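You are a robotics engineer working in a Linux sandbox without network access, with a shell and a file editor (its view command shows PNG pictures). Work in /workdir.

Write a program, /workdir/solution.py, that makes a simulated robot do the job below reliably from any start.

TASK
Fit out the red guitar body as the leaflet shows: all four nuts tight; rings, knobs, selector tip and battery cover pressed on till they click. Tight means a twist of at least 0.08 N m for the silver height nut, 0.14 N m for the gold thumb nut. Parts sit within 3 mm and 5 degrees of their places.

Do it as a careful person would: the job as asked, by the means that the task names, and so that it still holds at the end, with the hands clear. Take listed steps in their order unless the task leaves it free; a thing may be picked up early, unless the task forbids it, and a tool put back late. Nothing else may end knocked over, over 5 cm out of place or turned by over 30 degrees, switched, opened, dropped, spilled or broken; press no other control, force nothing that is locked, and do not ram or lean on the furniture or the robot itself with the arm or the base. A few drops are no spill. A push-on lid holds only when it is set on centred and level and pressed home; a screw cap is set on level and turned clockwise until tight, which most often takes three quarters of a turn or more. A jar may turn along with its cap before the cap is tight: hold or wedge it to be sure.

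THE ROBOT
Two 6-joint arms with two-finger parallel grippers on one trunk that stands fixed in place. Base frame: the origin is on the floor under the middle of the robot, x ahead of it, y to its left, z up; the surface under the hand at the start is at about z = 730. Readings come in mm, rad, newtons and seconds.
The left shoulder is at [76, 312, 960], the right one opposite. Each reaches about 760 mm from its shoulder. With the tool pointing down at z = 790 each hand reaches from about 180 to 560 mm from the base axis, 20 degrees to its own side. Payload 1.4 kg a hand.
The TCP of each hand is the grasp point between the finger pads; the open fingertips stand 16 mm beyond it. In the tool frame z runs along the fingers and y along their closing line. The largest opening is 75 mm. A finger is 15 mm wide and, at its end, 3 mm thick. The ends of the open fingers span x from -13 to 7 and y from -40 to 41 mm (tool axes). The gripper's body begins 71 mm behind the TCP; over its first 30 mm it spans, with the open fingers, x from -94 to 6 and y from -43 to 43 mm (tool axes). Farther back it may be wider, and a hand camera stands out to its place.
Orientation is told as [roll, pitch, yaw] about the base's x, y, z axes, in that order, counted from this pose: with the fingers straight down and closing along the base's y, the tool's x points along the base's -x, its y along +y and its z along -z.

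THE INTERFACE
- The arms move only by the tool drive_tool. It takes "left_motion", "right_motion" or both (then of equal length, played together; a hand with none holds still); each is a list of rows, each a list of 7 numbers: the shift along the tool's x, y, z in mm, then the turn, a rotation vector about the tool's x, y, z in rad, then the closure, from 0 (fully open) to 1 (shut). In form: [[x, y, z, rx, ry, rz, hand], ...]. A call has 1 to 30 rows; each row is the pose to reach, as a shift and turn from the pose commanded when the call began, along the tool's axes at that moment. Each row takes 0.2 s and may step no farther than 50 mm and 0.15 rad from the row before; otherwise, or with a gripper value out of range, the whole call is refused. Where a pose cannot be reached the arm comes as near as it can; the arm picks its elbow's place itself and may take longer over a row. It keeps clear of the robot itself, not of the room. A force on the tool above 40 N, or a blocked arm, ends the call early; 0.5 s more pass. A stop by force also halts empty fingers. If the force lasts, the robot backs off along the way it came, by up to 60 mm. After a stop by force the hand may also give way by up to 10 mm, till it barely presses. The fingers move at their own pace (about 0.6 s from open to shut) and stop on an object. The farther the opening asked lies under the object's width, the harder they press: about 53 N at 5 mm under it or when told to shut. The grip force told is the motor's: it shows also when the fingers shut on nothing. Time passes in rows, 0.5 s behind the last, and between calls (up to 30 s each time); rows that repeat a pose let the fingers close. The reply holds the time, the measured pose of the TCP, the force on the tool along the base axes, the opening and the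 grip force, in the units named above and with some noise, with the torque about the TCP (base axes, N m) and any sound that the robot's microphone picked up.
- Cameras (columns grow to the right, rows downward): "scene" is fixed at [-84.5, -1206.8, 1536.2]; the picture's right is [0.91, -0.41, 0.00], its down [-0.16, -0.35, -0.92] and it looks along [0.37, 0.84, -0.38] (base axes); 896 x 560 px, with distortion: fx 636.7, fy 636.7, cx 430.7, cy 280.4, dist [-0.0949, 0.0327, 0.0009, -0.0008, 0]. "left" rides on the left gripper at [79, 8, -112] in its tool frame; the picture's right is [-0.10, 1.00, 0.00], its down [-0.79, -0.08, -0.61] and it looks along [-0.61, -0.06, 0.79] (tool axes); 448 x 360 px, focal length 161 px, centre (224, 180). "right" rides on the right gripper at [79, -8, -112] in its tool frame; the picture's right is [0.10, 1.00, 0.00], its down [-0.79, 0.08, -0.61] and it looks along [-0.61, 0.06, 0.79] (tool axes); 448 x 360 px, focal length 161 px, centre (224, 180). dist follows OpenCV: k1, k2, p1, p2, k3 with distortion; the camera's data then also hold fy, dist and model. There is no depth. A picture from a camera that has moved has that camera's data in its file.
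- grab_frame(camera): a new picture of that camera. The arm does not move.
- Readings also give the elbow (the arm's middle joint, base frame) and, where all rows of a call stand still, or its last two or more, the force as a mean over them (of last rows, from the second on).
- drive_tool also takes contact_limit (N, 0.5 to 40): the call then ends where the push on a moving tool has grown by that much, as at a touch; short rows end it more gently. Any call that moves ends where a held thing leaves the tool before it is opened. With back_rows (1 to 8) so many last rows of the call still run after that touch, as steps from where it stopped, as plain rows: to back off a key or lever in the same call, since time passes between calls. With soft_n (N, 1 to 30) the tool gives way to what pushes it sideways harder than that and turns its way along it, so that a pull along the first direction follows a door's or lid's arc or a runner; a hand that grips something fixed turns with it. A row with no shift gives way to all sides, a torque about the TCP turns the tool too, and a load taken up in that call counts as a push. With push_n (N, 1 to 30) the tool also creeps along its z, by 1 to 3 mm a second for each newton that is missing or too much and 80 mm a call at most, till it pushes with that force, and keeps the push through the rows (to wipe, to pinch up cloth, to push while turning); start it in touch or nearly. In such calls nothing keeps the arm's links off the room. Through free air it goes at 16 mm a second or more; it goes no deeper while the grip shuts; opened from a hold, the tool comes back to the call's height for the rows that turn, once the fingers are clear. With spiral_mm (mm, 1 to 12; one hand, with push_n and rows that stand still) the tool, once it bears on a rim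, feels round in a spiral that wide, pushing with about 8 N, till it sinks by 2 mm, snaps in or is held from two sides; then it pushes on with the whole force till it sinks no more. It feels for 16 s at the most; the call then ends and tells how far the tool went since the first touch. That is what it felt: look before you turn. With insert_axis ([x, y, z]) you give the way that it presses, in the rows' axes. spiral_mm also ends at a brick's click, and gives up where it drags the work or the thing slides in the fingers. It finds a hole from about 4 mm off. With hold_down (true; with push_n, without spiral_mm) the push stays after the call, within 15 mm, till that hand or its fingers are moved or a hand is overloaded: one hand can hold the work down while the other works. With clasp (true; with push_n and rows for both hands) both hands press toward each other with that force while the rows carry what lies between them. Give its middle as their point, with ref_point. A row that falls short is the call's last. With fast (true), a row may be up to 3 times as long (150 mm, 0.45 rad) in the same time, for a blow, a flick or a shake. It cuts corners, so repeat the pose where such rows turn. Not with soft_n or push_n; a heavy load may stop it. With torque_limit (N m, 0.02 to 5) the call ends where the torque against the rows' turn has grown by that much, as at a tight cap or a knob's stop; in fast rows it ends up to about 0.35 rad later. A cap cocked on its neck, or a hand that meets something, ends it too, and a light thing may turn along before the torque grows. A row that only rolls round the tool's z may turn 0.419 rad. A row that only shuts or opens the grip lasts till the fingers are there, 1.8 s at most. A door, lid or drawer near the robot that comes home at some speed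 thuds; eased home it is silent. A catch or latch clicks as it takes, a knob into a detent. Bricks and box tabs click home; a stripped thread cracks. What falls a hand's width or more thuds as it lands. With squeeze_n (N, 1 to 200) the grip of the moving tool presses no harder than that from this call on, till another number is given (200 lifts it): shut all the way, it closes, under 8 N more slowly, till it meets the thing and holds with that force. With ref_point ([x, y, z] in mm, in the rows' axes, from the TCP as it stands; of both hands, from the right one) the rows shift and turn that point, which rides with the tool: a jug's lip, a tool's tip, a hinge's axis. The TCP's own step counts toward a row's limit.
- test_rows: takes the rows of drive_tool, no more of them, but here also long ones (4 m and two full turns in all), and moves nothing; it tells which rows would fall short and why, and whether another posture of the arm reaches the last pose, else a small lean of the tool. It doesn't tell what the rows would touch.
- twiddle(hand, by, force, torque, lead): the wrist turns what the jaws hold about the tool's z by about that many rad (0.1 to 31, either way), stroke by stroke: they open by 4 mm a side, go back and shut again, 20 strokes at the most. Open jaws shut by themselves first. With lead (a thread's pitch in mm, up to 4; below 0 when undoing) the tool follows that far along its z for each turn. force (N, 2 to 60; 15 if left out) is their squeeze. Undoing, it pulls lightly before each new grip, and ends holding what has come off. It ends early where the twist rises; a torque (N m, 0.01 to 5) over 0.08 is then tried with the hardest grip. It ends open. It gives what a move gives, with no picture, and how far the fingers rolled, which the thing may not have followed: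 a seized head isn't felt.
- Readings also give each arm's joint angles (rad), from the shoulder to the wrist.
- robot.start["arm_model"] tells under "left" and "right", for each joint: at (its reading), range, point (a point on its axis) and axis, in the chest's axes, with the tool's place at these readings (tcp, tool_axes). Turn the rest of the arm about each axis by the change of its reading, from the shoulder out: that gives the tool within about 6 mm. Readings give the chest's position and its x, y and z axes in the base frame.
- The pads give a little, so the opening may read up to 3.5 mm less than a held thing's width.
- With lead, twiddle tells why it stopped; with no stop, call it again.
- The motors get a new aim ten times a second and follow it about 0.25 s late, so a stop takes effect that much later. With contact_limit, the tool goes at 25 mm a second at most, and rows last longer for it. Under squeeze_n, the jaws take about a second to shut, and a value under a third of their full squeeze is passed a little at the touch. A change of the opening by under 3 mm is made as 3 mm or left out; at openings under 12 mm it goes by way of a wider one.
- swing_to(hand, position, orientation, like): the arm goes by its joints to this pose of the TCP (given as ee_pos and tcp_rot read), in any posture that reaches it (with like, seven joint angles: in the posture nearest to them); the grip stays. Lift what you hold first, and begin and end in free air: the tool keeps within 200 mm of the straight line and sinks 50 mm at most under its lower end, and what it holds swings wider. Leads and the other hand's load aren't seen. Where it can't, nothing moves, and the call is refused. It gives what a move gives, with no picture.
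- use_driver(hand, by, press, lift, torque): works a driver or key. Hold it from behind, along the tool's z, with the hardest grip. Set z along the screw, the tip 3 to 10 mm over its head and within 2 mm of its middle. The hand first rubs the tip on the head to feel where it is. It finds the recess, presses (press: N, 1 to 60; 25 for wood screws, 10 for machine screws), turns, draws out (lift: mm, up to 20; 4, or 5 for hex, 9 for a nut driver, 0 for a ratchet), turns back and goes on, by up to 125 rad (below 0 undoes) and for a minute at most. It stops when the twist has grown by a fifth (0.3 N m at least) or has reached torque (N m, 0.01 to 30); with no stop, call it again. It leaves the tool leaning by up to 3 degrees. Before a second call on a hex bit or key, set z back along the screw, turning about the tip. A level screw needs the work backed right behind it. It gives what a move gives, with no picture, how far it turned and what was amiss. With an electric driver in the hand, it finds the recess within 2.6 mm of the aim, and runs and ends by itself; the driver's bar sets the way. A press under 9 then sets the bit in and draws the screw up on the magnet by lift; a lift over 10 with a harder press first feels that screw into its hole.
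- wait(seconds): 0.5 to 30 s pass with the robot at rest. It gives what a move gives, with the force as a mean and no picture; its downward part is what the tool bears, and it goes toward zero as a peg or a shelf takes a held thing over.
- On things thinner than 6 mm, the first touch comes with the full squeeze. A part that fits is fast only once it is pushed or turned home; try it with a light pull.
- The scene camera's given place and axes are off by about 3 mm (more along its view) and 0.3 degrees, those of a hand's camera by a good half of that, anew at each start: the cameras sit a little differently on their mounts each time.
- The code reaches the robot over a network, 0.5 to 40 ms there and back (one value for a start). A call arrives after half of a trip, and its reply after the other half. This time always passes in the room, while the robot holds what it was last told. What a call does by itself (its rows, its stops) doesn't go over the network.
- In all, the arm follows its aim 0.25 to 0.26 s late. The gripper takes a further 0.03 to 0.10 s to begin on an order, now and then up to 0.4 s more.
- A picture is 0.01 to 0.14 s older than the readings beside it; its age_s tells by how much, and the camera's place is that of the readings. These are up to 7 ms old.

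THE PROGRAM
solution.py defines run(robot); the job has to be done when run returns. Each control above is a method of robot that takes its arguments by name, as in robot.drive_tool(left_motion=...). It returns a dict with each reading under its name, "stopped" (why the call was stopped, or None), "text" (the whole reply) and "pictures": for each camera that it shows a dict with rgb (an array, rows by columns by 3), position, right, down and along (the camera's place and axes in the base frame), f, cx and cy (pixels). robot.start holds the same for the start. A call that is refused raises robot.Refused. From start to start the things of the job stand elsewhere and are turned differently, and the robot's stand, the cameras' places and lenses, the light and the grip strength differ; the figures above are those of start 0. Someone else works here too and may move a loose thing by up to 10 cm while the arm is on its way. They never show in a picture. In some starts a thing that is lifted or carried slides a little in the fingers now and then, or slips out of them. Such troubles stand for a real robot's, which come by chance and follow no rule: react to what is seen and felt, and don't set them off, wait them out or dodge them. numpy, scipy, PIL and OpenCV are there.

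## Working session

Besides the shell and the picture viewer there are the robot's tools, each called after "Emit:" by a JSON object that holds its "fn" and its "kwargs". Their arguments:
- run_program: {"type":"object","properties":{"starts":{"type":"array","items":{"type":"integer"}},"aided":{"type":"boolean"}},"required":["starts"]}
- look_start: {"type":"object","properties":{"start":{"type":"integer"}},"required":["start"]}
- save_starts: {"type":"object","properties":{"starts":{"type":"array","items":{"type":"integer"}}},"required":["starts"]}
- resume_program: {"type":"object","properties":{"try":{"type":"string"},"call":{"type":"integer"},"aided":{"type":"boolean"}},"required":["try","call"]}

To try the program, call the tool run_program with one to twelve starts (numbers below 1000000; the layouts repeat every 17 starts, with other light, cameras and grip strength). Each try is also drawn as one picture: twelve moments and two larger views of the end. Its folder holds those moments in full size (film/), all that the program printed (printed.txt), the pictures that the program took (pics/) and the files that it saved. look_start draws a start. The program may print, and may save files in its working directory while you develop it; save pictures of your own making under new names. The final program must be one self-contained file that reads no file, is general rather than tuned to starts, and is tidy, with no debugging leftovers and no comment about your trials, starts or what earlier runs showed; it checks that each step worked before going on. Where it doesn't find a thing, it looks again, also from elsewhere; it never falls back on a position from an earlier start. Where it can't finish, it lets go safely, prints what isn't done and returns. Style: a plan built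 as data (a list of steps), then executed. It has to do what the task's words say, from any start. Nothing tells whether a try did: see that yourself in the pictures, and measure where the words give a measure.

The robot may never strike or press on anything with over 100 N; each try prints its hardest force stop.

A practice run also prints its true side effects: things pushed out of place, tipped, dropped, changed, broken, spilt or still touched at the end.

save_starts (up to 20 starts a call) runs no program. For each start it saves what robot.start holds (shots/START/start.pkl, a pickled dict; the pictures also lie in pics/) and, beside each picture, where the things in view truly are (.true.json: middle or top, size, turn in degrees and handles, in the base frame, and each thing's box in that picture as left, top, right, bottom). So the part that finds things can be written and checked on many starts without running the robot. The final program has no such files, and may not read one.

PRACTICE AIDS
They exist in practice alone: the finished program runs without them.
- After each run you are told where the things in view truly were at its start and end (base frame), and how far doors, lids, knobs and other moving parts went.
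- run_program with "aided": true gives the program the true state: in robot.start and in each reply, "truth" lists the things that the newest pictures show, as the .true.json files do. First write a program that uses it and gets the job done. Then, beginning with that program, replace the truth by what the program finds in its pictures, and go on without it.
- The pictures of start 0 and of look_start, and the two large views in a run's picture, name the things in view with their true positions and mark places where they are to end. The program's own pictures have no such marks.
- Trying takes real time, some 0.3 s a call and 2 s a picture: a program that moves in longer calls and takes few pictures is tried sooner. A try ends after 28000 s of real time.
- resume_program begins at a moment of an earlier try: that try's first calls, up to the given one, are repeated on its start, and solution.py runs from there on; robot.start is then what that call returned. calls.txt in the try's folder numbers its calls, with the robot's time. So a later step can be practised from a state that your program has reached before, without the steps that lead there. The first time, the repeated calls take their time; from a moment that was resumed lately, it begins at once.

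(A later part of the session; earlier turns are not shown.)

```bash
cd /workdir && cat dev/25_kinds.py dev/55_plan.py
```

```text
# ---------------------------------------------------------------- the parts and the ways to hold them

FULL_OPENING = 75.0
ROUND = 24  # so many turns about its axis stand for all those of a round part
PAD = np.array([[7, 16], [-7, 16], [-22, -10], [7, -10]], float)  # a finger's inner face (x, z)
LEANS = 48  # steps of the fingers' direction about the closing line
SIGHTS = unit(np.array([rot(2.4 * i * Z) @ [np.sqrt(1 - z * z), 0, z] for i, z in enumerate(np.linspace(-1, 1, 200))]))


def hand_points():
    """Points on the hand, how each moves with the opening and with the camera's side, and which are the fingertips'."""
    finger = [(x, y, 16, 1) for x in (-7.5, -2.5, 2.5, 7) for y in (0, 2.5)]
    finger += [(x, y, z, 1) for back, outer, z in ((-10.5, 3.4, 11), (-13.5, 4, 6), (-17, 4.6, 0), (-22, 5.2, -7))
               for x in (back, 7) for y in (0, outer)]
    finger += [(x, y, z, 0) for back, outer, z in ((-36, 10, -21), (-50, 15, -35), (-92, 20, -50), (-92, 25, -64))
               for x, y in ((back, 0), (back, outer / 2), (back / 2, outer * 0.7), (8, 0), (8, outer))]
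    points = [(x, side * y, z, side / 2, 0, tip) for x, y, z, tip in finger for side in (-1, 1)]
    body = [(x, -66) for x in (-94, -70, -45, -20, 8)] + [(-94, -101), (8, -101)]
    points += [(x, y, z, 0, 0, 0) for x, z in body for y in np.linspace(-44, 44, 6)]
    camera = ((58, -108), (72, -98), (88, -104), (100, -120))
    points += [(x, y, z, 0, 1, 0) for x, z in camera for y in (-15, 0, 15)]
    points += [(-44 + x, y, z, 0, 0, 0) for z in (-150, -230) for x, y in circle(36, n=6)]
    points = np.array(points, float)
    return points[:, :3], points[:, 3:4] * Y, points[:, 4:5] * Y, points[:, 5].astype(int)


HAND, HAND_OPENS, HAND_CAMERA, HAND_TIP = hand_points()


def hand_at(width, camera_y=0.0):
    return HAND + HAND_CAMERA * camera_y + HAND_OPENS * np.asarray(width, float)[..., None, None]


@dataclass(eq=False)
class Pinch:
    """Two opposite sides of a part: the middle between them, the closing line, the width,
    and half of the line along which the pads should touch."""
    centre: tuple
    axis: np.ndarray
    width: float
    line: np.ndarray
    cost: float = 0.0
    final: bool = True  # whether the part can be fitted in this hold


@dataclass(eq=False)
class Kind:
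    name: str
    shape: Shape
    pinches: list
    turns: int = 2  # how many turns about its z leave it the same
    two_sided: bool = False  # the same upside down
    topple: float = 0.0  # the slant (rad) from which it is sure to fall upright
    lies: tuple = (Z,)  # which of its axes may point up where it is found
    rests: tuple = (Z,)  # and which when it is set down
    count: int = 1

    def __post_init__(self):
        self.corners = self.shape.corners()
        self.skin, self.facing = self.shape.skin(300)
        self.area = np.maximum(self.facing @ unit(np.ones(3)), 0).sum()
        self.round = self.turns == ROUND
        self.radius = np.linalg.norm(self.corners[:, :2], axis=1).max()
        self.bottom, self.top = self.corners[:, 2].min(), self.corners[:, 2].max()
        alike = [rot(2 * np.pi * i / self.turns * Z) for i in range(self.turns)]
        self.alike = np.array([frame(R=R) for R in alike + [R @ rot(np.pi * Y) for R in alike if self.two_sided]])

    def edge_sights(self):
        """For each way to look at the part, which of its edge samples it does not hide itself."""
        e = self.shape.edges
        return np.array([~self.shape.blocks(e[:, :3] + 0.7 * (e[:, 6:9] + e[:, 9:12]), 170 * way) for way in SIGHTS])

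    def edge_length(self):
        return np.mean([self.shape.seen_from(170 * way)[:, 13].sum() for way in SIGHTS[::10]])

    def nearest(self, pose, other):
        """Of the poses that leave the part lying as it does, the one nearest to the other."""
        best = min(pose @ self.alike, key=lambda T: apart(T, other))
        return frame(pose[:3, 3], turn_onto(other[:3, 2], best[:3, 2]) @ other[:3, :3]) if self.round else best

    def pad_spots(self, pinch, R):
        """Where on the pads a pinch may lie, the best place for each height, with the length that they touch."""
        spots = np.array([[x, 0, z] for x in np.arange(-8, 14.0) for z in np.arange(0, 25.0)])
        across = cross(pinch.axis, unit(pinch.line))
        touch = np.linspace(-1, 1, 15)[:, None] * pinch.line + np.array([-2, 0, 2])[:, None, None] * across
        edges = np.roll(PAD, -1, 0) - PAD
        inward = unit(np.c_[-edges[:, 1], edges[:, 0]])
        on_pad = (touch @ R + spots[:, None, None])[..., ::2] @ inward.T - (PAD * inward).sum(1)
        lengths = np.clip(on_pad.min(-1) + 0.5, 0, 1).mean(-1) * 2 * np.linalg.norm(pinch.line)
        held = np.minimum(0.7 * lengths.min(1) + 0.3 * lengths.mean(1), 12) - 0.03 * np.abs(spots[:, 0] - 1)
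        best = set()
        for up in self.lies:
            either_way = self.two_sided or self.round and not up[2]
            if abs(up @ pinch.axis) < 0.5 and abs(up @ R[:, 2]) > 0.3 and (either_way or up @ R[:, 2] < 0):
                levels = (spots @ (up @ R) / max(1, self.top / 5)).round()
                best |= {np.where(levels == level, held, 0).argmax() for level in np.unique(levels[held > 2.5])}
        return [(spots[i], held[i]) for i in sorted(best)]

    def grasps(self):
        """The tool's poses in the part's frame, and for each its pinch, its lean and its cost."""
        poses, rows = [], []
        for (i, pinch), lean in itertools.product(enumerate(self.pinches), range(LEANS)):
            along = rot(2 * np.pi * lean / LEANS * pinch.axis) @ (-Z if abs(pinch.axis[2]) < 0.5 else X)
            R = np.c_[cross(pinch.axis, along), pinch.axis, along]
            for spot, held in self.pad_spots(pinch, R):
                T = frame(pinch.centre - R @ spot, R)
                if self.shape.gap(apply(T, hand_at(pinch.width + 2) + 2 * Z)).min() > 0:
                    poses.append(T)
                    rows.append((i, lean, pinch.cost + 8 / held, pinch.width, pinch.final))
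        pinch, lean, cost, width, final = np.array(rows).T
        return SimpleNamespace(poses=np.array(poses), pinch=pinch.astype(int), lean=lean.astype(int),
                               cost=cost, width=width, final=final > 0)

    def toppled(self):
        """For each slant, and each grasp of the part held so aslant, the like grasp of the upright part."""
        g, steps, found = self.grasps, round(self.topple * LEANS / (2 * np.pi)), {}
        for step, j in itertools.product(range(-steps, steps + 1), range(len(g.cost))):
            R = rot(2 * np.pi * step / LEANS * g.poses[j, :3, 1])
            place = resting(self, R, self.bottom * Z) @ g.poses[j, :, 3]
            like = (g.pinch == g.pinch[j]) & (g.lean == (g.lean[j] + step) % LEANS)
            far = np.where(like, np.abs(g.poses[:, 2, 3] - place[2]), np.inf)
            found.setdefault(step, []).append(far.argmin() if like.any() else j)
        return found


def resting(kind, R, spot):
    """The pose in which a part that is turned so stands on a spot."""
    return frame(spot - (kind.corners @ R.T)[:, 2].min() * Z, R)


def wall_pinches(centre, axis, width, reach):
    along = cross(Z, axis)
    return [Pinch(centre * axis + s * along, side * axis, width, 4 * Z, 1, final=False)
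            for s in (-reach, 0, reach) for side in (-1, 1)]


SIDES = (Z, X, -X)
PICKUP_PINCHES = [Pinch((0, 0, 3), X, 38, 10 * Z), Pinch((0, 0, 0), Y, 70, 12 * Z, 3),
                  Pinch((0, 0, 0), Z, 26, 12 * X, 1, final=False)]
TAILPIECE = Kind("tailpiece", bar_shape(18, 102, 6.5, 41, 3.8),
                 [Pinch((0, y, 0), X, 18, 6.5 * Z, abs(y) / 15, final=abs(y) < 30) for y in (0, -22, 22, -44, 44)]
                 + [Pinch((0, 0, 0), Z, 13, 9 * X, 1, final=False)], lies=SIDES + (-Z,), rests=SIDES)
HEIGHT_NUT = Kind("height nut", nut_shape(9.9, 4, 2.7),
                  [Pinch((0, 0, 0), Y, 20, 4 * Z), Pinch((0, 0, 0), Z, 8, 8 * X, 1, final=False)],
                  ROUND, True, 0.55, lies=(Z, X), rests=(Z, X), count=2)
BRIDGE = Kind("bridge", bar_shape(14, 92, 5, 37, 3.3),
              [Pinch((0, y, 0), X, 14, 5 * Z, abs(y) / 15, final=abs(y) < 30) for y in (0, -20, 20, -40, 40)]
              + [Pinch((0, 0, 0), Z, 10, 7 * X, 1, final=False)], lies=SIDES + (-Z,), rests=SIDES)
THUMB_NUT = Kind("thumb nut", nut_shape(10.4, 6, 3.3),
                 [Pinch((0, 0, 0), Y, 21, 6 * Z), Pinch((0, 0, 0), Z, 12, 8 * X, 1, final=False)],
                 ROUND, True, 0.55, lies=(Z, X), rests=(Z, X), count=2)
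SILVER_PICKUP, BLACK_PICKUP = (Kind(colour + " pickup", pickup_shape(), PICKUP_PINCHES, topple=0.4,
                                    lies=SIDES + (-Z,), rests=SIDES) for colour in ("silver", "black"))
RING = Kind("ring", ring_shape(),
            [Pinch((0, 0, 0), X, 52, 4 * Z), *wall_pinches(41, Y, 10, 9), *wall_pinches(22.9, X, 6.2, 24)], count=2)
BATTERY = Kind("battery", battery_shape(),
               [Pinch((0, 0, 0), Y, 26, 8.5 * Z), Pinch((0, 0, 0), X, 48, 8.5 * Z, 1),
                Pinch((0, 0, 0), Z, 17, 12 * Y, 1, final=False)], topple=0.4, lies=(Z, Y, -Y, -Z), rests=(Z, Y, -Y))
SELECTOR = Kind("selector", selector_shape(),
                [Pinch((0, 0, 0), Y, 15, 4.5 * Z), Pinch((0, 0, 12), Y, 3.6, 7 * Z, 2.5),
                 Pinch((0, 0, -5.5), Y, 32, 4 * Z, 3, final=False)], ROUND, lies=(Z, np.array([0.897, 0, 0.442])))
PLATE = Kind("control plate", plate_shape(),
             [Pinch((x, 0, -0.3), Y, 30, 8 * X, abs(x) / 15, final=not x) for x in (0, -SHAFT_X, SHAFT_X)]
             + [Pinch((SHAFT_X, 0, 9), rot(turn * Z) @ X, 5.4, 5 * Z, 2, final=False) for turn in np.arange(8) * np.pi / 4],
             lies=(Z, Y, -Y), topple=0.3)
COVER = Kind("battery cover", cover_shape(),
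             [Pinch((0, 0, 4), Y, 11.2, 5 * Z), Pinch((0, 0, 4), X, 33, 5 * Z, 0.5)], topple=0.4)
TIP = Kind("selector tip", tip_shape(), [Pinch((0, 0, -1.5), Y, 12, 7.5 * Z)], ROUND, topple=0.27,
           lies=(Z, X), rests=(Z, X))
KNOB = Kind("knob", knob_shape(), [Pinch((0, 0, -1), Y, 21, 7 * Z), Pinch((0, 0, 0), Z, 17, 8 * X, 1, final=False)],
            ROUND, topple=0.4, lies=(Z, X, -Z), rests=(Z, X), count=2)
KINDS = [TAILPIECE, HEIGHT_NUT, BRIDGE, THUMB_NUT, SILVER_PICKUP, BLACK_PICKUP, RING, BATTERY, SELECTOR, PLATE,
         COVER, TIP, KNOB]


@dataclass(eq=False)
class Part:
    kind: Kind
    pose: np.ndarray
    seen_at: float = np.inf  # from how far its pose was found
    fitted: bool = False
    seat: np.ndarray = None  # where a fitted part would be without any play
    turned: float = 0.0  # how far a nut has been turned on its post
    clicked: bool = False

    @property
    def place(self):
        return self.pose[:3, 3]

    @property
    def upright(self):
        return (abs(self.pose[2, 2]) if self.kind.two_sided else self.pose[2, 2]) > 0.9995


# ---------------------------------------------------------------- planning grasps

PEGS = [(-180, 10), (-145, -120), (2, -97), (88, -114)]
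STANDS = [(247, -45, 16, 0), (322, -50, 8, 0)]  # x, y, radius, top
STOPS = [(330, 0), (350, 120), (350, -120), (400, 230), (400, -230), (430, 340), (430, -340)]  # in the base frame
NEAREST = 295.0  # nothing is set down nearer to the robot than this
TRUNK_X = 165.0  # the hands stay farther ahead than this
MOVE_COST = 5.0
LEAST_ROOM = 4.5  # how far each finger has to stand off a part before it closes
GRAZE = 1.5  # how far a grasp may eat into the margins if there is no better one
NUT_ROOM = 6.0  # how far each finger stands off a nut between strokes


class Ground:
    """The height of whatever the hand must keep off, as a map, and the tool poses that have failed."""

    CELL, CORNER, SIZE = 1.5, np.array([-690.0, -480.0]), (920, 560)

    def __init__(self, parts, failed=()):
        self.failed = failed
        self.map = np.full(self.SIZE[::-1], TABLE_Z - BODY_Z, np.float32)
        self.add(BOARD, BOARD_Z - BODY_Z)
        self.add(OUTLINE, 0)
        for body in (body for hollow in HOLLOWS for body in hollow.solids):
            self.add(body.corners[:, :2], body.corners[:, 2].min(), np.minimum)
        for x, y, r, top in [(x, y, 8, -12) for x, y in PEGS] + STANDS:
            self.add(circle(r, x, y), top)
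        for y in range(LEAFLET_Y - 10, 300, 5):
            self.add(rectangle(2 * LEAFLET_X, 200, 0, y + 100), (y - LEAFLET_Y) * LEAFLET_SLOPE)
        for shape, T in [(POSTS, np.eye(4))] + [(part.kind.shape, part.pose) for part in parts]:
            for body in shape.solids:
                points = apply(T, body.corners)
                self.add(points[:, :2], points[:, 2].max())
        self.eroded = cv2.erode(self.map, np.ones((3, 3), np.uint8))
        self.maps = np.array([cv2.dilate(self.map, cv2.getStructuringElement(cv2.MORPH_ELLIPSE, (n, n))) + margin
                              for n, margin in ((5, 1.5), (3, 0.8), (13, 4.0), (7, 0.8))])

    def cells(self, xy):
        return np.clip(((xy - self.CORNER) / self.CELL).round(), 0, np.subtract(self.SIZE, 1)).astype(np.int32)

    def add(self, points, top, merge=np.maximum):
        cells = cv2.convexHull(self.cells(points))[:, 0]
        (i, j), (k, m) = cells.min(0), cells.max(0) + 1
        window = self.map[j:m, i:k]
        inside = cv2.fillPoly(np.zeros(window.shape, np.uint8), [cells - [i, j]], 1) > 0
        window[inside] = merge(window[inside], top)

    def height(self, xy):
        cells = self.cells(xy)
        return self.map[cells[..., 1], cells[..., 0]]

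    def floor(self, xy):
        """The height that surely bears a thing at these places."""
        cells = self.cells(xy)
        return self.eroded[cells[..., 1], cells[..., 0]]

    def clearance(self, geometry, poses, width):
        """How far each pose of a hand that is open so wide stays above everything: with scant and with ample margins."""
        points = hand_at(width, geometry.mount[1, 3]) @ poses[:, :3, :3].transpose(0, 2, 1) + poses[:, None, :3, 3]
        i, j = self.cells(points[..., :2]).transpose(2, 0, 1)
        return np.array([(points[..., 2] - self.maps[HAND_TIP + ample, j, i]).min(1) for ample in (0, 2)])

    def opening(self, geometry, tool, width):
        """The widest useful opening round a part for which there is room."""
        widths = np.minimum(width + 2 * np.linspace(LEAST_ROOM, 9, 4), FULL_OPENING)
        above = np.minimum(self.clearance(geometry, np.array([tool] * len(widths)), widths)[0], 0)
        return widths[np.minimum.accumulate(above) >= above[0] - 0.3].max()

    def rests(self, kind, body):
        """Poses in which a part could be set down on the board, clear of other things and near the robot."""
        room = cv2.distanceTransform((self.map == BOARD_Z - BODY_Z).astype(np.uint8), cv2.DIST_L2, 3) * self.CELL
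        xy = np.stack(np.meshgrid(*[np.arange(0, n, 4) for n in self.SIZE]), -1).reshape(-1, 2) * self.CELL + self.CORNER
        ahead = apply(body, at_height(xy, 0))[:, :2]
        worth = np.where(ahead[:, 0] > NEAREST, 4 * np.minimum(room[::4, ::4].ravel(), kind.radius + 30), -np.inf)
        for i in {(worth - np.linalg.norm(ahead - anchor, axis=1)).argmax() for anchor in STOPS}:
            for up in kind.rests:
                for yaw in np.arange(1 if kind.round and up[2] else 8) * np.pi / (8 if up[2] else 4):
                    pose = resting(kind, rot(yaw * Z) @ turn_onto(up, Z), np.r_[xy[i], BOARD_Z - BODY_Z])
                    cells = self.cells(apply(pose, kind.shape.edges[:, :3])[:, :2])
                    if room[cells[:, 1], cells[:, 0]].min() > 6:
                        yield pose


def pose_costs(hand, ground, poses, width, drop=0.0, graze=GRAZE, spare=0.06, room=LEAST_ROOM, cant_limit=0.6):
    """What speaks against each tool pose (inf if it can't be taken), and how much higher it has to stay."""
    shape, T = poses.shape[:-2], poses.reshape(-1, 4, 4)
    width, body = np.broadcast_to(width, shape).ravel(), hand.geometry.body
    cost, lift = np.full(len(T), np.inf), np.zeros(len(T))
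    cant, tilt = np.abs(T[:, 2, 1]), np.arccos(np.clip(-T[:, 2, 2], -1, 1))
    ahead = (body[0] @ T[..., :3] @ HAND_CORNERS.T).min(1) + T[..., 3] @ body[0]
    i = np.flatnonzero((cant < cant_limit) & (tilt < 1.25) & (ahead > TRUNK_X))
    slack = np.min([hand.chain.room(hand.geometry.rough_joints(frame(z * Z) @ T[i])) for z in (0, 30)], 0)
    i, slack = i[slack > spare], slack[slack > spare]
    openings = (width[i], np.minimum(width[i] + 2 * room, FULL_OPENING))
    scant, ample = np.min([ground.clearance(hand.geometry, T[i], w) for w in openings], 0)
    lift[i] = np.clip(-scant, 0, drop)
    short = np.maximum(-scant - drop, 0)
    total = 0.06 / np.minimum(slack, 0.3) + 1.5 * tilt[i] ** 2 + 6 * cant[i] ** 2 + 0.3 * lift[i] + 1.5 * short
    total += 0.3 / (1 + np.maximum(scant, 0)) + 0.4 * np.clip(-ample - lift[i], 0, 4)
    for F in ground.failed:
        turned = (1 - np.abs(T[i, :3, 1] @ F[:3, 1])) / 0.1 + (1 - T[i, :3, 2] @ F[:3, 2]) / 0.03
        total += 2.5 * np.exp(-((T[i, :3, 3] - F[:3, 3]) ** 2).sum(1) / 20 ** 2 - turned)
    cost[i] = np.where(short <= graze, total, np.inf)
    return cost.reshape(shape), lift.reshape(shape)


def squared(kind, pose):
    """The same pose, but a round part is spun so that its y lies level."""
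    if not kind.round or abs(pose[2, 2]) > 0.9999:
        return pose
    y = unit(cross(Z, pose[:3, 2]))
    return frame(pose[:3, 3], np.c_[cross(y, pose[:3, 2]), y, pose[:3, 2]])


def grasp_costs(hands, ground, kind, pose, **limits):
    """The cost of each hand's each grasp of a part at this pose, and the tool's pose for it."""
    g = kind.grasps
    T = (squared(kind, pose) @ kind.alike)[:, None] @ g.poses
    cost = np.array([pose_costs(hand, ground, T, g.width, **limits)[0] for hand in hands])
    return cost.min(1), T[cost.argmin(1), np.arange(len(g.cost))]


@dataclass
class Move:
    """One pick and place: the hand, the tool's pose at the part, the width of the hold, and where the part goes."""
    hand: "Hand"
    tool: np.ndarray
    width: float
    target: np.ndarray
    final: bool


def plan_move(hands, ground, part, step, goal, taker=None, move_cost=MOVE_COST):
    """The first move of the cheapest way to bring a part to its goal, with stops on the board if need be."""
    kind, g = part.kind, part.kind.grasps
    take, tools = grasp_costs(hands, ground, kind, part.pose)
    take = take + g.cost + [[0 if taker in (None, hand) else 2] for hand in hands]
    leaning = np.arccos(np.clip(np.abs(g.poses[:, 2, 2]) if kind.two_sided else -g.poses[:, 2, 2], -1, 1))
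    there = grasp_costs(hands, ground, kind, goal, drop=step.drop, graze=0.2)[0]
    onward = np.where(g.final, 1.5 * there + g.cost + (18 if step.clicks else 9) * leaning ** 2, np.inf)
    ways = [(take + onward + (0 if part.upright else np.inf), None)]
    stops = []
    if np.isfinite(take.min()) and ways[0][0].min() > move_cost + 3:
        for pose in ground.rests(kind, hands[0].geometry.body):
            cost = grasp_costs(hands, ground, kind, pose)[0]
            aslant = np.min([cost[:, like] + 0.4 * abs(slant) for slant, like in kind.toppled.items()], 0)
            stops.append((pose, cost + g.cost, aslant if pose[2, 2] > 0.9 else cost + 3))
        between = np.full_like(onward, np.inf)
        for _ in range(4 if stops else 0):
            totals = np.array([put + (again + (np.minimum(onward, between) if pose[2, 2] > 0.9 else between)).min()
                               for pose, again, put in stops]) + move_cost
            between = totals.min(0)
            ways.append((take + between, totals.argmin(0)))
    cost, which = min(ways, key=lambda way: way[0].min())
    say(f"    plan {cost.min():.1f} take {take.min():.1f} onward {onward.min():.1f} stops {len(stops)}")
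    if not np.isfinite(cost.min()):
        return None
    h, j = np.unravel_index(cost.argmin(), cost.shape)
    return Move(hands[h], tools[h, j], g.width[j], goal if which is None else stops[which[h, j]][0], which is None)


def plan_stroke(hands, ground, nut):
    """The hand, the tool's first pose and the angle of the best stroke that turns a nut clockwise."""
    g, best = nut.kind.grasps, (np.inf, None)
    tools = (nut.seat @ nut.kind.alike[:ROUND])[::-1, None] @ g.poses
    for hand in hands:
        worst = cost = pose_costs(hand, ground, tools, g.width, graze=0.2, spare=0.08, room=NUT_ROOM)[0]
        for steps in range(1, ROUND // 2 + 1):
            worst = np.maximum(worst, np.roll(cost, -steps, 0))
            total = worst + 1.5 * g.cost + 12 / steps
            if total.min() < best[0]:
                best = (total.min(), (hand, tools[np.unravel_index(total.argmin(), total.shape)], 2 * np.pi * steps / ROUND))
    return best[1]


def top_of(part, side=np.zeros(3)):
    """A point on a part's top face, as near to its middle (shifted to this side) as may be."""
    points, normals = apply(part.pose, part.kind.skin), unit(part.kind.facing) @ part.pose[2, :3]
    points = points[normals > normals.max() - 0.1]
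    points = points[part.kind.shape.gap(apply(inv(part.pose), points + 6 * Z)) > 3]
    far = np.linalg.norm((points - part.place - side)[:, :2], axis=1)
    first = points[(far - 0.5 * points[:, 2]).argmin()]
    return points[np.linalg.norm(points - first, axis=1) < 6].mean(0)


def plan_touch(hands, ground, point, shift=np.zeros(3)):
    """The cost, the hand and the tool's pose with which shut fingers best touch a point and follow it by a shift."""
    best, tips = (np.inf, None, None), np.array([[-7.5, 0, 16], [0, 0, 16], [7, 0, 16]])
    for hand in hands:
        axis, tools = unit(cross(point - hand.shoulder, Z)), []
        for lean, aside, yaw in itertools.product(np.arange(0, 1.1, 0.17), (-0.5, 0, 0.5), np.arange(16) * np.pi / 8):
            R = rot(lean * rot(aside * Z) @ axis) @ rot(yaw * Z) @ DOWN
            tools.append(frame(point - R @ tips[(tips @ R[2] + [0.5, 0, 0.5]).argmin()], R))
        cost = np.max([pose_costs(hand, ground, frame(shift * share + Z) @ np.array(tools), 0.0, room=0, cant_limit=0.9)[0]
                       for share in ((0, 0.25, 0.5, 0.75, 1) if shift.any() else (0,))], 0)
        best = min(best, (cost.min(), hand, tools[cost.argmin()]), key=lambda entry: entry[0])
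    return best


def plan_slide(hands, ground, part):
    """The shift by which a part that can't be taken where it lies is best slid over the bench, or None."""
    best, point, skin = (np.inf, None), top_of(part), apply(part.pose, part.kind.skin)
    for length, heading in itertools.product((6, 11, 20, 40, 70, 150), np.arange(12) * np.pi / 6):
        shift = length * rot(heading * Z) @ X
        swept, end = skin + np.linspace(0, 1, 12)[1:, None, None] * shift, part.place + shift
        brink = min((end[:2] - TABLE.min(0)).min(), (TABLE.max(0) - end[:2]).min())
        if brink > 12 and (ground.floor(swept[..., :2]) < swept[..., 2] + 2).all():
            take = (grasp_costs(hands, ground, part.kind, frame(shift) @ part.pose)[0] + part.kind.grasps.cost).min()
            cost = min(take, 10 + min(np.linalg.norm(end - hand.shoulder) for hand in hands) / 15) + length / 60
            cost += 40 / brink
            if cost < best[0]:
                cost += plan_touch(hands, ground, point, shift)[0]
                best = min(best, (cost, shift), key=lambda entry: entry[0])
    return best[1]
```

```bash
cd /workdir && cat dev/40_arm.py dev/50_body.py dev/30_fit.py
```

```text
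# ---------------------------------------------------------------- the arms

JOINTS = [0, 1, 3, 4, 5, 6]  # the readings of the six real joints
FRICTION = np.array([6, 25, 15, 12, 9, 10]) * 1e-3  # how far each joint trails its command


def read_pose(reply, side):
    roll, pitch, yaw = reply[side + "_tcp_rot"]
    return frame(reply[side + "_ee_pos"], rot(yaw * Z) @ rot(pitch * Y) @ rot(roll * X) @ DOWN)


class Chain:
    """The kinematics of one arm: a turning shoulder, three joints in one plane, and a wrist."""

    def __init__(self, start, side):
        model = start["arm_model"][side]
        self.low, self.high = np.array(model["range"])[JOINTS].T
        self.points = np.array(model["point"])[JOINTS] + start["chest position"]
        self.axes = unit(np.array(model["axis"])[JOINTS])
        self.tool = frame(np.add(model["tcp"], start["chest position"]), np.array(model["tool_axes"]).T)
        self.tool, axes, self.points = self.links(-np.array(model["at"])[JOINTS])
        self.axes, self.tool[:3, :3] = axes.round(), self.tool[:3, :3].round()
        self.mirror, self.shoulder = -self.axes[0, 2], self.points[0]
        self.points[:, 1] = self.shoulder[1]
        self.points[4] = self.points[5] = self.points[3] + Z * (self.points[4, 2] - self.points[3, 2])
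        self.wrist = apply(inv(self.tool), self.points[4]) * [1, 0, 1]
        self.tool[:3, 3] = self.points[4] - self.tool[:3, :3] @ self.wrist

    def links(self, q):
        """The tool's pose, and each joint's axis and place."""
        R, t, axes, points = np.eye(3), np.zeros(3), [], []
        for axis, point, turn in zip(self.axes, self.points, q):
            axes.append(R @ axis)
            points.append(R @ point + t)
            R = R @ rot(axis * turn)
            t = points[-1] - R @ point
        return frame(t, R) @ self.tool, np.array(axes), np.array(points)

    def forward(self, q):
        return self.links(q)[0]

    def jacobian(self, q, origin=None):
        T, axes, points = self.links(q)
        return np.vstack([cross(axes, (T[:3, 3] if origin is None else origin) - points).T, axes.T])

    def inverse(self, T):
        """The joint angles for one pose or many; NaN where it is too far or too near."""
        offset, upper, fore, hand = np.diff(self.points[:5], axis=0)
        wrist = T[..., :3, :3] @ self.wrist + T[..., :3, 3] - self.shoulder
        azimuth = np.arctan2(wrist[..., 1], wrist[..., 0])
        c, s = np.cos(azimuth)[..., None], np.sin(azimuth)[..., None]
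        out, side, up = c * T[..., 0, :3] + s * T[..., 1, :3], c * T[..., 1, :3] - s * T[..., 0, :3], T[..., 2, :3]
        pitch = np.arctan2(out[..., 2], up[..., 2]) % (2 * np.pi)
        swing = np.arccos(np.clip(-self.mirror * side[..., 2], -1, 1))
        u = np.cos(pitch)[..., None] * out - np.sin(pitch)[..., None] * up
        roll = self.mirror * np.arctan2(u[..., 1], u[..., 0])
        r = np.hypot(wrist[..., 0], wrist[..., 1]) - offset[0] - hand[2] * np.sin(pitch)
        z = wrist[..., 2] - offset[2] - hand[2] * np.cos(pitch)
        a, b = np.linalg.norm(upper), np.linalg.norm(fore)
        cosine = (r * r + z * z - a * a - b * b) / (2 * a * b)
        bend = np.arccos(np.where(np.abs(cosine) <= 1, cosine, np.nan))
        lift = np.arctan2(r, z) - np.arctan2(b * np.sin(bend), a + b * np.cos(bend))
        elbow = bend - np.arctan2(fore[0], fore[2])
        return np.stack([-self.mirror * azimuth, lift, elbow, pitch - lift - elbow, swing, roll], -1)

    def room(self, q):
        """How far (rad) these angles stay from the joints' limits and from a straight elbow."""
        low = np.maximum(self.low, [-1.3, -9, 0.55, -9, 0.5, -9])
        high = np.minimum(self.high, [1.3, 9, 9, 9, 2.6, 9])
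        return np.nan_to_num(np.minimum(q - low, high - q), nan=-1).min(-1)

    def gravity(self, q):
        """Roughly the weight's torque (N m) about each joint."""
        T, axes, points = self.links(q)
        masses = [(1.3, points[2], 2), (1.0, points[3], 3), (0.9, apply(T, [-44, 0, -125]), 6)]
        return sum(-0.00981 * m * cross(axes, p - points)[:, 2] * (np.arange(6) < n) for m, p, n in masses)


def camera_pose(picture):
    axes = np.c_[picture["right"], picture["down"], picture["along"]]
    return frame(picture["position"], rot(rotvec(axes)))


class Geometry:
    """Where a hand and its camera truly are over the guitar body, given what the motors read.

    The unknowns are the pose of the robot's base, each joint's offset and sag, the first
    joint's play and the tool's seat. They are learnt from sightings of the body and the board.
    """

    SPREAD = np.r_[0.01, [0.03] * 2, [0.05] * 3, 0.002, 0.002, 0.008, 0.01, 0.1, [0.3] * 3, [0.002] * 3]
    USUAL = np.r_[np.zeros(6), 0.001, 0, 0.01, 0.02, -0.5, np.zeros(6)]
    BASE_SPREAD = np.array([30, 30, 3, 0.01, 0.01, 0.1])

    def __init__(self, start, side):
        self.chain = Chain(start, side)
        self.mount = inv(read_pose(start, side)) @ camera_pose(start["pictures"][side])
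        self.reset(frame([0, 0, BODY_Z]))

    def reset(self, body):
        """Start anew from a rough pose of the body in the base frame."""
        self.body, self.rough, self.errors, self.sightings = body, body, self.USUAL.copy(), []
        self.cov = np.diag(np.r_[self.BASE_SPREAD, self.SPREAD] ** 2)

    def basis(self, q, lag=0.0):
        return np.c_[np.eye(6), np.diag(self.chain.gravity(q))[:, 1:5], np.eye(6)[:, 0] * lag]

    def seat(self):
        return frame(self.errors[11:14], rot(self.errors[14:]))

    def tool(self, q, lag=0.0):
        return inv(self.body) @ self.chain.forward(q + self.basis(q, lag) @ self.errors[:11]) @ self.seat()

    def rough_joints(self, goals):
        """About the readings for each of these tool poses."""
        return self.chain.inverse(self.body @ goals) - self.errors[:6]

    def joints(self, goal):
        """The readings at which the tool is truly at the goal."""
        q = self.chain.inverse(self.body @ goal @ inv(self.seat()))
        return q - self.basis(q - self.errors[:6]) @ self.errors[:11] if np.isfinite(q).all() else q

    def slope(self, q, lag, origin):
        """How the unknowns shift and turn a frame at this origin that rides with the hand."""
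        basis, T = self.basis(q, lag), self.tool(q, lag)
        back = np.kron(np.eye(2), self.body[:3, :3].T)
        joints = back @ self.chain.jacobian(q + basis @ self.errors[:11], apply(self.body, origin))
        seat = carry(T[:3, 3], origin) @ np.kron(np.eye(2), T[:3, :3])
        wobble = joints * [8e-4, 8e-4, 8e-4, 2e-3, 2e-3, 2e-3]
        return np.c_[-carry(np.zeros(3), origin) @ back, joints @ basis, seat], wobble @ wobble.T + spread(0.2, 5e-4)

    def doubt(self, q, lag, origin=np.zeros(3)):
        """The covariance of where the hand's camera sees a frame at the origin."""
        J, noise = self.slope(q, lag, origin)
        return J @ self.cov @ J.T + noise

    def learn(self, q, lag, camera, result, play):
        """Take in a fit of marks that have this play to a picture that was taken to be from this camera pose."""
        noise = self.slope(q, lag, np.zeros(3))[1] + play
        weight = result.information @ np.linalg.inv(np.eye(6) + noise @ result.information)
        self.sightings.append((q, lag, inv(camera) @ result.pose, weight))
        stiffness = np.r_[self.BASE_SPREAD, self.SPREAD] ** -2
        for _ in range(2):
            A = np.diag(stiffness)
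            b = stiffness * np.r_[twist_to(self.body, self.rough), self.USUAL - self.errors]
            for q, lag, seen, weight in self.sightings:
                miss = twist_to(np.eye(4), self.tool(q, lag) @ self.mount @ seen)
                J = self.slope(q, lag, np.zeros(3))[0]
                weight = weight / max(1, miss @ weight @ miss / 12) ** 0.5
                A, b = A + J.T @ weight @ J, b - J.T @ weight @ miss
            self.cov = np.linalg.inv(A)
            step = self.cov @ b
            self.body, self.errors = nudge(self.body, step[:6]), self.errors + step[6:]

    def fit_mount(self, pictures, width):
        """Find the camera's place on the hand from the outline of the open fingers."""
        pieces = [(shape.outline_only(), T) for shape, T in hand_pieces(width)[:2]]
        views = [View(picture, self.mount) for picture in pictures]
        result = fit(views, pieces, np.eye(4), spread(1.7, 0.002), (7, 5, 3, 2))
        if result.score > 0.5:
            self.mount = inv(result.pose) @ self.mount


# ---------------------------------------------------------------- finding the guitar body


def spot_body(view):
    """The pose of the red body's outline in a picture, in the frame of the camera's pose."""
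    cell, half = 4.0, 52
    rgb = view.pixels
    red = np.where((rgb[..., 0] > 1.7 * rgb[..., 1:].max(2)) & (rgb[..., 0] > 45), 1, -1).astype(np.float32)
    xs, ys = np.meshgrid(np.arange(50, 1000, cell), np.arange(-550, 550, cell))
    ground = np.stack([xs, ys, np.full_like(xs, BODY_Z)], -1)
    plan = sample(red, view.project(ground)[0]) * view.shows(ground.reshape(-1, 3)).reshape(xs.shape)
    best = (0, None)
    for yaw in np.arange(72) * np.pi / 36:
        outline = (OUTLINE @ rot(yaw * Z)[:2, :2].T / cell + half).round().astype(np.int32)
        stencil = cv2.polylines(np.zeros((2 * half + 1,) * 2, np.float32), [outline], True, -1, 9)
        match = cv2.matchTemplate(plan.astype(np.float32), cv2.fillPoly(stencil, [outline], 1), cv2.TM_CCORR)
        _, score, _, (i, j) = cv2.minMaxLoc(match)
        if score / np.abs(stencil).sum() > best[0]:
            best = (score / np.abs(stencil).sum(), frame(ground[j + half, i + half], rot(yaw * Z)))
    return best[1] if best[0] > 0.3 else None


def learn_from(hand, view, marks, screens=FIXTURES, expected=np.eye(4), play=0.0):
    """Fit marks to a picture, let the arm learn from it, and put the view and the hand into the marks' frame.

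    Gives the marks' pose, or None if they were not made out; they are then taken to be as expected.
    """
    geometry, found = hand.geometry, None
    cov = geometry.doubt(hand.q, hand.lag) + play
    starts = [expected]
    if not geometry.sightings:
        starts = [frame([x, y, 0], rot(yaw * Z)) for x in (-12, 0, 12) for y in (-12, 0, 12) for yaw in (-0.07, 0, 0.07)]
    reaches = (8, 6, 4, 3, 2) if len(geometry.sightings) < 6 else (5, 3, 2)
    result = max((fit([view], marks, T, cov, reaches, expected, screens) for T in starts), key=lambda r: r.score * r.amount)
    note(tag="marks", score=result.score, amount=result.amount, pose=result.pose, play=np.ndim(play))
    if result.score > 0.5 and result.amount > (20 if geometry.sightings else 90):
        geometry.learn(hand.q, hand.lag, view.pose, result, play)
        change = hand.pose @ inv(view.tool)
        view.move(change)
        cov = geometry.doubt(hand.q, hand.lag) + play
        found = fit([view], marks, change @ result.pose, cov, (3, 2), expected, screens).pose
    hand.bias = inv(expected if found is None else found)
    view.move(hand.bias)
    return found


def find_body(hand, marks):
    """Look for the body from one place after another, until its pockets are made out."""
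    geometry = hand.geometry
    for x, y, distance in ((510, 0, 330), (510, 0, 260), (500, 150, 330), (500, -150, 330), (400, 0, 380), (620, 0, 380)):
        geometry.reset(frame([0, 0, BODY_Z]))
        goal = hand.reachable_gaze(np.array([x, y, 0.0]), distance, 0.3)
        if goal is None:
            continue
        hand.travel(goal, 4)
        view = hand.look()
        view.move(geometry.body)
        body = spot_body(view)
        if body is not None:
            geometry.reset(body)
            hand.travel(hand.reachable_gaze(np.array([-20.0, 0, 0]), 240, 0.3), 4)
            if learn_from(hand, hand.look(), marks) is not None:
                return
    raise Trouble("the guitar body was not found")

# ---------------------------------------------------------------- fitting shapes to pictures


class View:
    """A hand camera's picture, the camera's pose, and the things that hide parts of it."""

    def __init__(self, picture, pose, screens=()):
        self.rgb = np.ascontiguousarray(picture["rgb"])
        self.pixels = self.rgb.astype(np.float32)
        self.f = picture["f"]
        self.centre = np.array([picture["cx"], picture["cy"]]) - 0.5
        self.size = np.array(self.rgb.shape[1::-1])
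        self.pose, self.screens, self.tensors = pose, list(screens), {}

    @property
    def eye(self):
        return self.pose[:3, 3]

    def labels(self):
        return recognise(self.rgb)

    def slopes(self, blur):
        """The structure tensor of the colours (xx, xy, yy), smoothed over so many pixels."""
        if blur not in self.tensors:
            dx, dy = (cv2.Sobel(self.pixels, -1, i, 1 - i, scale=0.125) for i in (1, 0))
            tensor = np.dstack([(dx * dx).sum(2), (dx * dy).sum(2), (dy * dy).sum(2)])
            size = np.sqrt(tensor[..., :1] + tensor[..., 2:])
            ridge = (size / (cv2.dilate(size, np.ones((3, 3), np.uint8))[..., None] + 1e-3)) ** 2
            self.tensors[blur] = cv2.GaussianBlur(tensor * (ridge / (size + 12)) ** 2, (0, 0), blur)
        return self.tensors[blur]

    def move(self, change):
        """Correct the camera's pose, and with it that of the hand."""
        self.pose, self.tool = change @ self.pose, change @ self.tool
        self.screens = [(shape, change @ T) for shape, T in self.screens]

    def project(self, points):
        local = (points - self.eye) @ self.pose[:3, :3]
        depth = np.maximum(local[..., 2], 1.0)
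        return local[..., :2] / depth[..., None] * self.f + self.centre, depth

    def rays(self, uv):
        xy = (np.asarray(uv, float) - self.centre) / self.f
        return unit(np.concatenate([xy, np.ones_like(xy[..., :1])], -1) @ self.pose[:3, :3].T)

    def shows(self, points, margin=2, screens=(), owners=None):
        """Which points are in the picture and not behind a screen, other than the shape that they belong to."""
        uv, depth = self.project(points)
        ok = (depth > 20) & (uv > margin).all(1) & (uv < self.size - 1 - margin).all(1)
        for shape, T in [*self.screens, *screens]:
            ask, back = ok & np.not_equal(owners, shape), inv(T)
            if ask.any():
                ok[ask] = ~shape.blocks(apply(back, points[ask]), apply(back, self.eye))
        return ok


def sample(image, uv, how=cv2.INTER_LINEAR):
    uv = uv.astype(np.float32)
    return cv2.remap(image, uv[..., 0], uv[..., 1], how, borderMode=cv2.BORDER_REPLICATE)


def edge_evidence(view, pieces, T, reach, screens=()):
    """Look across each visible model edge for colour steps.

    pieces are (shape, pose in the model's frame). Gives the edge points, the derivative of
    their offset (px) by the model's twist, their weights, and the offsets and strengths
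    of the three best steps at each.
    """
    rows, owners = [], []
    for shape, local in pieces:
        pose = T @ local
        e = shape.seen_from(apply(inv(pose), view.eye))
        rows.append(np.c_[apply(pose, e[:, :3]), e[:, 3:6] @ pose[:3, :3].T, e[:, 13:]])
        owners += [shape] * len(e)
    e = np.vstack(rows)
    e = e[view.shows(e[:, :3], 2, screens, np.array(owners, object))]
    if len(e) < 3:
        return None
    points = e[:, :3]
    uv, depth = view.project(points)
    along = view.project(points + 0.1 * e[:, 3:6])[0] - uv
    weight = e[:, 6] * np.minimum(np.linalg.norm(along, axis=1) * 10, 1.5)
    along = unit(along)
    normal = np.c_[-along[:, 1], along[:, 0]]
    steps = np.arange(-reach - 1.5, reach + 1.6, 0.5)
    line = uv[:, None] + steps[:, None] * normal[:, None]
    profile = sum(sample(view.pixels, line + s * along[:, None], cv2.INTER_CUBIC)
                  for s in (-0.8, 0, 0.8)) / 3
    change = profile[:, 3:] - profile[:, :-3]
    steps = (steps[3:] + steps[:-3]) / 2
    size = np.where(e[:, 7:] > 0, np.maximum(change[..., 0], 0) * 1.5, np.linalg.norm(change, axis=2))
    before, middle, after = size[:, :-2], size[:, 1:-1], size[:, 2:]
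    peak = np.where((middle > before) & (middle >= after), middle, 0)
    offset = steps[1:-1] + 0.25 * np.clip((after - before) / (2 * middle - before - after + 1e-3), -1, 1)
    near_best = cv2.dilate(size, np.ones((1, 11), np.uint8))[:, 1:-1]
    strength = peak ** 2 / (peak ** 2 + 18 ** 2) * np.minimum(1.6 * peak / (near_best + 1e-3), 1) ** 2
    best = np.argsort(-strength * np.exp(-0.5 * (offset / reach) ** 2), 1)[:, :3]
    pull = np.c_[normal * view.f, -((uv - view.centre) * normal).sum(1)] / depth[:, None]
    pull = pull @ view.pose[:3, :3].T
    slope = np.c_[pull, cross(points - T[:3, 3], pull)]
    return points, slope, weight, np.take_along_axis(offset, best, 1), np.take_along_axis(strength, best, 1)


@dataclass
class Fit:
    pose: np.ndarray
    information: np.ndarray  # what the pictures alone tell of the pose
    score: float = 0.0  # the share of the visible edges that were found
    amount: float = 0.0  # how much edge was visible


def fit(views, pieces, start, cov, reaches=(5, 3, 2), prior=None, screens=()):
    """Move a model from its start pose until its edges lie on those of the pictures."""
    if isinstance(pieces, Shape):
        pieces = [(pieces, np.eye(4))]
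    prior = start if prior is None else prior
    stiffness = np.linalg.inv(cov)
    result = Fit(start, np.zeros((6, 6)))
    for reach in reaches:
        found = [edge_evidence(view, pieces, result.pose, reach, screens) for view in views]
        found = [f for f in found if f is not None]
        if not found:
            break
        _, slope, weight, offset, strength = (np.concatenate(part) for part in zip(*found))
        home, step = twist_to(result.pose, prior), np.zeros(6)
        for sigma in np.geomspace(0.55 * reach, max(0.2 * reach, 0.6), 6):
            match = strength * np.exp(-0.5 * ((offset - (slope @ step)[:, None]) / sigma) ** 2)
            share = match / (match.sum(1, keepdims=True) + 0.1)
            trust = weight / max(sigma, 0.8) ** 2
            information = slope.T @ (slope * (trust * share.sum(1))[:, None])
            wish = slope.T @ (trust * (share * offset).sum(1))
            step = np.linalg.solve(information + stiffness, wish + stiffness @ home)
        match = strength * np.exp(-0.5 * ((offset - (slope @ step)[:, None]) / 0.7) ** 2)
        result = Fit(nudge(result.pose, step), information, weight @ match.max(1) / weight.sum(), weight.sum())
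    return result
```

```bash
cd /workdir && cat dev/20_shapes.py; ls runs | tail -12; cat tmp/sec.sh
```

```text
# ---------------------------------------------------------------- the things of the job (mm)

TABLE_Z, BOARD_Z, BODY_Z = 730.0, 742.0, 778.0
SHAFT_X = 27.6


def pickup_shape():
    side = rectangle(37.3, 69.1, corner=2)
    shape = Shape().solid((side, -11), (side, 11.6), (rectangle(35.3, 67.1, corner=1), 12.6))
    shape.prism(rectangle(34, 66), -13, -11, weight=0).mark(rectangle(36.3, 68.1), 12.7, weight=0.5)
    for x in (-9, 9):
        for y in (np.arange(6) - 2.5) * 10.2:
            shape.mark(circle(2.5, x, y, 6), 13.6, weight=0.6)
    return shape


def bar_shape(width, length, half, y, bore):
    shape = Shape().prism(rectangle(width, length), -half, half)
    return shape.mark(circle(bore, 0, y, 10), half).mark(circle(bore, 0, -y, 10), half).rounded(0.15)


def plate_shape():
    shape = Shape().prism(rectangle(92, 30, corner=9), -2, 1.3)
    for x in (-SHAFT_X, SHAFT_X):
        shape.lathe((8.5, -16.5), (10, -15), (10, -2), x=x, weight=0.5).lathe((5.3, 1.3), (5.3, 3), x=x, weight=0)
        shape.lathe((2.7, 1.3), (2.7, 13.6), (1, 16.5), x=x, weight=1.5)
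    return shape.rounded(-0.1)


def selector_shape():
    shape = Shape(2).lathe((8.6, -21), (8.6, -6), weight=0.6).lathe((16, -6), (16, -5))
    return shape.lathe((7.5, -5), (7.5, 4.5)).lathe((1.8, 4.5), (1.8, 18.5), (0.7, 20.5), weight=1.5)


def battery_shape():
    shape = Shape().prism(rectangle(44.8, 25.4, -1.5), -8.5, 8.5)
    return shape.prism(rectangle(3, 18, 22.4), -3, 3, weight=0).rounded(0.35)


def ring_shape():
    outer, inner = rectangle(52, 92), rectangle(39.6, 72.1)
    shape = Shape()
    shape.edges = Shape().prism(outer, -4, 4).mark(inner, 4).mark(inner, -4).rounded(0.25).edges
    for i in range(4):
        shape.prism(np.array([outer[i - 1], outer[i], inner[i], inner[i - 1]]), -4, 4, weight=0)
    return shape


def nut_shape(r, half, bore):
    shape = Shape(2).lathe((r, -half), (r, half))
    return shape.mark(circle(bore, n=10), half).mark(circle(bore, n=10), -half, -1).rounded(0.15)


def knob_shape():
    shape = Shape(2).lathe((10.6, -7.9), (10, 5.3), (8.6, 8.4)).lathe((10, -8.5), (10, -7.9), weight=0)
    return shape.mark(circle(8.5), 8.5, weight=1.5).mark(circle(3.2, n=10), -8.5, -1, weight=0.3)


def tip_shape():
    dome = [(5.9 * np.cos(t), 5 + 4.6 * np.sin(t)) for t in (0, 0.45, 0.9, 1.35)]
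    return Shape(1.5).lathe((6, -9.5), *dome).mark(circle(2.1, n=10), -9.5, -1)


def cover_shape():
    shape = Shape().prism(rectangle(66, 58, corner=2.7), -4, -0.9)
    return shape.prism(rectangle(33, 11.2), -0.9, 9, weight=0.4).prism(rectangle(56, 48), -9, -4, weight=0).rounded(0.3)


def finger_shape(side):
    """One finger about the TCP, with its inner face at y = 0, and the outline that the camera sees."""
    def section(front, back, outer, outer_back):
        return np.array([[front, 0], [front, outer], [back, outer_back], [back, 0]]) * [1, side]
    waist = (section(7, -22, 5.2, 3), -7)
    shape = Shape(2).solid((section(7, -5, 2, 2), 15.5), waist, weight=0)
    shape.solid(waist, (section(8, -80, 26, 12), -64), weight=0)
    facing = unit(np.array([0.6, 0, -0.8]))
    for nodes in ([[8.1, 0.7, 13.7], [6.8, 4.2, 3.5], [6.8, 5.2, -7.5], [7.7, 20.4, -47.5]],
                  [[-3.7, -0.4, 13.7], [-17, -0.4, -1.5], [-49.5, 1.9, -37.5]]):
        nodes = np.array(nodes) * [1, side, 1]
        for a, b in zip(nodes, nodes[1:]):
            shape.line(a, b, facing, facing)
    return shape


FINGERS = {side: finger_shape(side) for side in (-1, 1)}
PALM = Shape().prism(rectangle(104, 96, -42), -101, -60, weight=0).lathe((34, -240), (34, -101), x=-44, weight=0)


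def hand_pieces(width):
    return [(FINGERS[side], frame([0, side * width / 2, 0])) for side in (-1, 1)] + [(PALM, np.eye(4))]


# The guitar body's frame lies in its top face, with x toward the neck.
OUTLINE = np.array([
    (-170, 0), (-167, 35), (-160, 66), (-144, 97), (-119, 118), (-91, 126), (-56, 124), (-35, 114), (-10, 97),
    (10, 90), (30, 88), (50, 93), (81, 104), (116, 108), (147, 102), (167, 90), (172, 77), (162, 60), (131, 50),
    (111, 35), (106, 19), (106, -22), (94, -48), (107, -73), (107, -94), (93, -106), (71, -109), (40, -100),
    (15, -90), (-5, -87), (-30, -92), (-56, -106), (-81, -123), (-111, -126), (-137, -117), (-154, -97),
    (-165, -63), (-169, -30)], float)
BOARD, TABLE = rectangle(850, 330, 3.2, -20.1), rectangle(1400, 470, 0, 15)
LEAFLET_X, LEAFLET_Y, LEAFLET_SLOPE = 240, 198, 3.0  # the room that the leaflet takes as it leans behind the board
TAIL_X, TAIL_Y, TAIL_TOP = -126.5, 41.0, 25.0
BRIDGE_X, BRIDGE_Y, BRIDGE_TOP = -79.3, 37.0, 21.0
PICKUP_X = (-28.5, 47.6)
PLATE_AT, BATTERY_AT, SELECTOR_AT = (-94.0, -83.1), (-88.5, 88.0), (65.7, -78.2)


def pocket_shapes():
    """Each pocket's rim, and the hollow under it."""
    def pocket(rim, depth, *hollows):
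        hollow = Shape()
        for outline in hollows or [rim]:
            hollow.prism(outline, -depth, 1, weight=0)
        return Shape(3).mark(rim, 0, rim=True), hollow
    corner = np.array([[49.5, 27.4], [21.2, 27.4], [21.2, 48]]) / 2
    half = np.vstack([corner, corner[::-1] * [-1, 1]])
    return {"silver pickup": pocket(rectangle(38.9, 70.9, PICKUP_X[0]), 14),
            "black pickup": pocket(rectangle(38.9, 70.9, PICKUP_X[1]), 14),
            "plate": pocket(rectangle(79.2, 21.7, *PLATE_AT), 17),
            "battery": pocket(np.vstack([half, -half]) + BATTERY_AT, 22.5,
                              rectangle(49.5, 27.4, *BATTERY_AT), rectangle(21.2, 48, *BATTERY_AT)),
            "selector": pocket(circle(9.5, *SELECTOR_AT, 16), 18)}


class Body(Shape):
    """The guitar body, which hides what lies behind it or in it, except through its pockets."""

    def __init__(self):
        super().__init__()
        x, y = OUTLINE.T
        for part in (x <= -30, (x >= -35) & (x <= 50), (x >= 30) & (y > 0), (x >= 40) & (x <= 107) & (y < 95)):
            self.prism(OUTLINE[part], BOARD_Z - BODY_Z, -0.5, weight=0)

    def blocks(self, points, eye):
        hidden = super().blocks(points, eye)
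        under = points[hidden]
        crossing = under + (eye - under) * (-under[:, 2:] / (eye[2] - under[:, 2:]))
        hidden[hidden] = np.min([hollow.gap(crossing) for hollow in HOLLOWS], 0) > 0
        return hidden


def posts_shape():
    shape = Shape(2)
    for x, y, top in ((TAIL_X, TAIL_Y, TAIL_TOP), (BRIDGE_X, BRIDGE_Y, BRIDGE_TOP)):
        for side in (-1, 1):
            shape.lathe((2.2, 0), (2.2, top - 1.5), (1, top), x=x, y=side * y)
    return shape


POCKETS = {name: rim for name, (rim, _) in pocket_shapes().items()}
HOLLOWS = [hollow for _, hollow in pocket_shapes().values()]
BODY, POSTS = Body(), posts_shape()
BODY_PLAY = spread([1.5, 1.5, 0.05], [1e-4, 1e-4, 0.008])  # how far the body shifts between its pegs
BOARD_EDGE = Shape(10).mark(BOARD, BOARD_Z - BODY_Z, weight=0.7)
LEAFLET = Shape().solid((rectangle(2 * LEAFLET_X, 100, 0, LEAFLET_Y + 50), TABLE_Z - BODY_Z),
                        (rectangle(2 * LEAFLET_X, 10, 0, LEAFLET_Y + 95), 280), weight=0)
FIXTURES = [(BODY, np.eye(4)), (LEAFLET, np.eye(4))]
018_start48
018_start49
018_start50
019_start10
019_start9
020_start9
021_start51
021_start63
022_start7
023_start64
023_start71
023_start75
#!/bin/bash
# sec.sh RUN from to [width]
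awk "/^$2/{f=1} /^$3/{if(f&&n)exit} f{n++;print}" /workdir/runs/$1/say.txt | sed 's/stopped in //; s/(\(left\|right\) hand): the //; s/ by the amount//; s/; the commanded pose is now the measured one//; s/  */ /g; s/\[ /[/g' | cut -c1-${4:-150}
```

```bash
cd /workdir && for r in 023_start64 023_start71 023_start75; do echo $r; grep -E "^[a-z]" runs/$r/say.txt | cut -c1-110; done
```

```text
023_start64
body [446.3  45.5] known 17 []
height nut t 135 call 89 real 73 cpu 15
height nut t 746 call 343 real 428 cpu 79
tailpiece t 1267 call 592 real 695 cpu 87
bridge t 1338 call 628 real 731 cpu 94
thumb nut t 1394 call 657 real 757 cpu 99
thumb nut t 1871 call 861 real 1034 cpu 110
silver pickup t 2376 call 1082 real 1361 cpu 124
black pickup t 2434 call 1111 real 1394 cpu 130
ring t 2495 call 1141 real 1430 cpu 136
ring t 2631 call 1208 real 1517 cpu 155
battery t 2699 call 1243 real 1571 cpu 160
selector t 2821 call 1300 real 1637 cpu 173
control plate t 3088 call 1441 real 1772 cpu 206
battery cover t 3201 call 1498 real 1838 cpu 217
selector tip t 3568 call 1682 real 2050 cpu 241
knob t 3568 call 1682 real 2050 cpu 241
knob t 4053 call 1925 real 2390 cpu 259
end t 4145 call 1972 real 2444 cpu 268
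023_start71
body [517.4  -6.5] known 17 []
height nut t 134 call 89 real 72 cpu 16
height nut t 862 call 403 real 460 cpu 24
tailpiece t 1279 call 571 real 678 cpu 30
bridge t 1357 call 606 real 725 cpu 36
thumb nut t 1442 call 652 real 766 cpu 45
thumb nut t 2872 call 1326 real 1651 cpu 69
silver pickup t 3062 call 1376 real 1850 cpu 188
black pickup t 3130 call 1411 real 1888 cpu 195
ring t 3338 call 1502 real 2008 cpu 214
ring t 3478 call 1566 real 2099 cpu 228
battery t 3557 call 1604 real 2152 cpu 237
selector t 3722 call 1678 real 2237 cpu 261
control plate t 3848 call 1744 real 2295 cpu 270
battery cover t 3992 call 1814 real 2366 cpu 284
selector tip t 4173 call 1901 real 2448 cpu 295
knob t 4397 call 1999 real 2561 cpu 329
knob t 4995 call 2286 real 2934 cpu 352
end t 5195 call 2374 real 3065 cpu 391
023_start75
body [560.5  -4.7] known 17 ['tailpiece off 27', 'ring off 36']
height nut t 132 call 89 real 78 cpu 16
height nut t 3206 call 1530 real 1642 cpu 73
tailpiece t 3719 call 1726 real 1941 cpu 105
bridge t 3873 call 1801 real 2027 cpu 117
thumb nut t 3971 call 1849 real 2084 cpu 123
thumb nut t 6619 call 3072 real 3507 cpu 163
silver pickup t 7156 call 3287 real 3847 cpu 218
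black pickup t 7701 call 3624 real 4091 cpu 298
ring t 7820 call 3681 real 4148 cpu 314
ring t 7820 call 3681 real 4148 cpu 314
battery t 8079 call 3809 real 4298 cpu 352
selector t 8975 call 4182 real 4888 cpu 694
control plate t 9048 call 4217 real 4920 cpu 699
battery cover t 9260 call 4318 real 5023 cpu 722
selector tip t 9825 call 4623 real 5288 cpu 823
knob t 10006 call 4713 real 5403 cpu 834
knob t 10518 call 4959 real 5765 cpu 887
end t 10608 call 5004 real 5824 cpu 897
```

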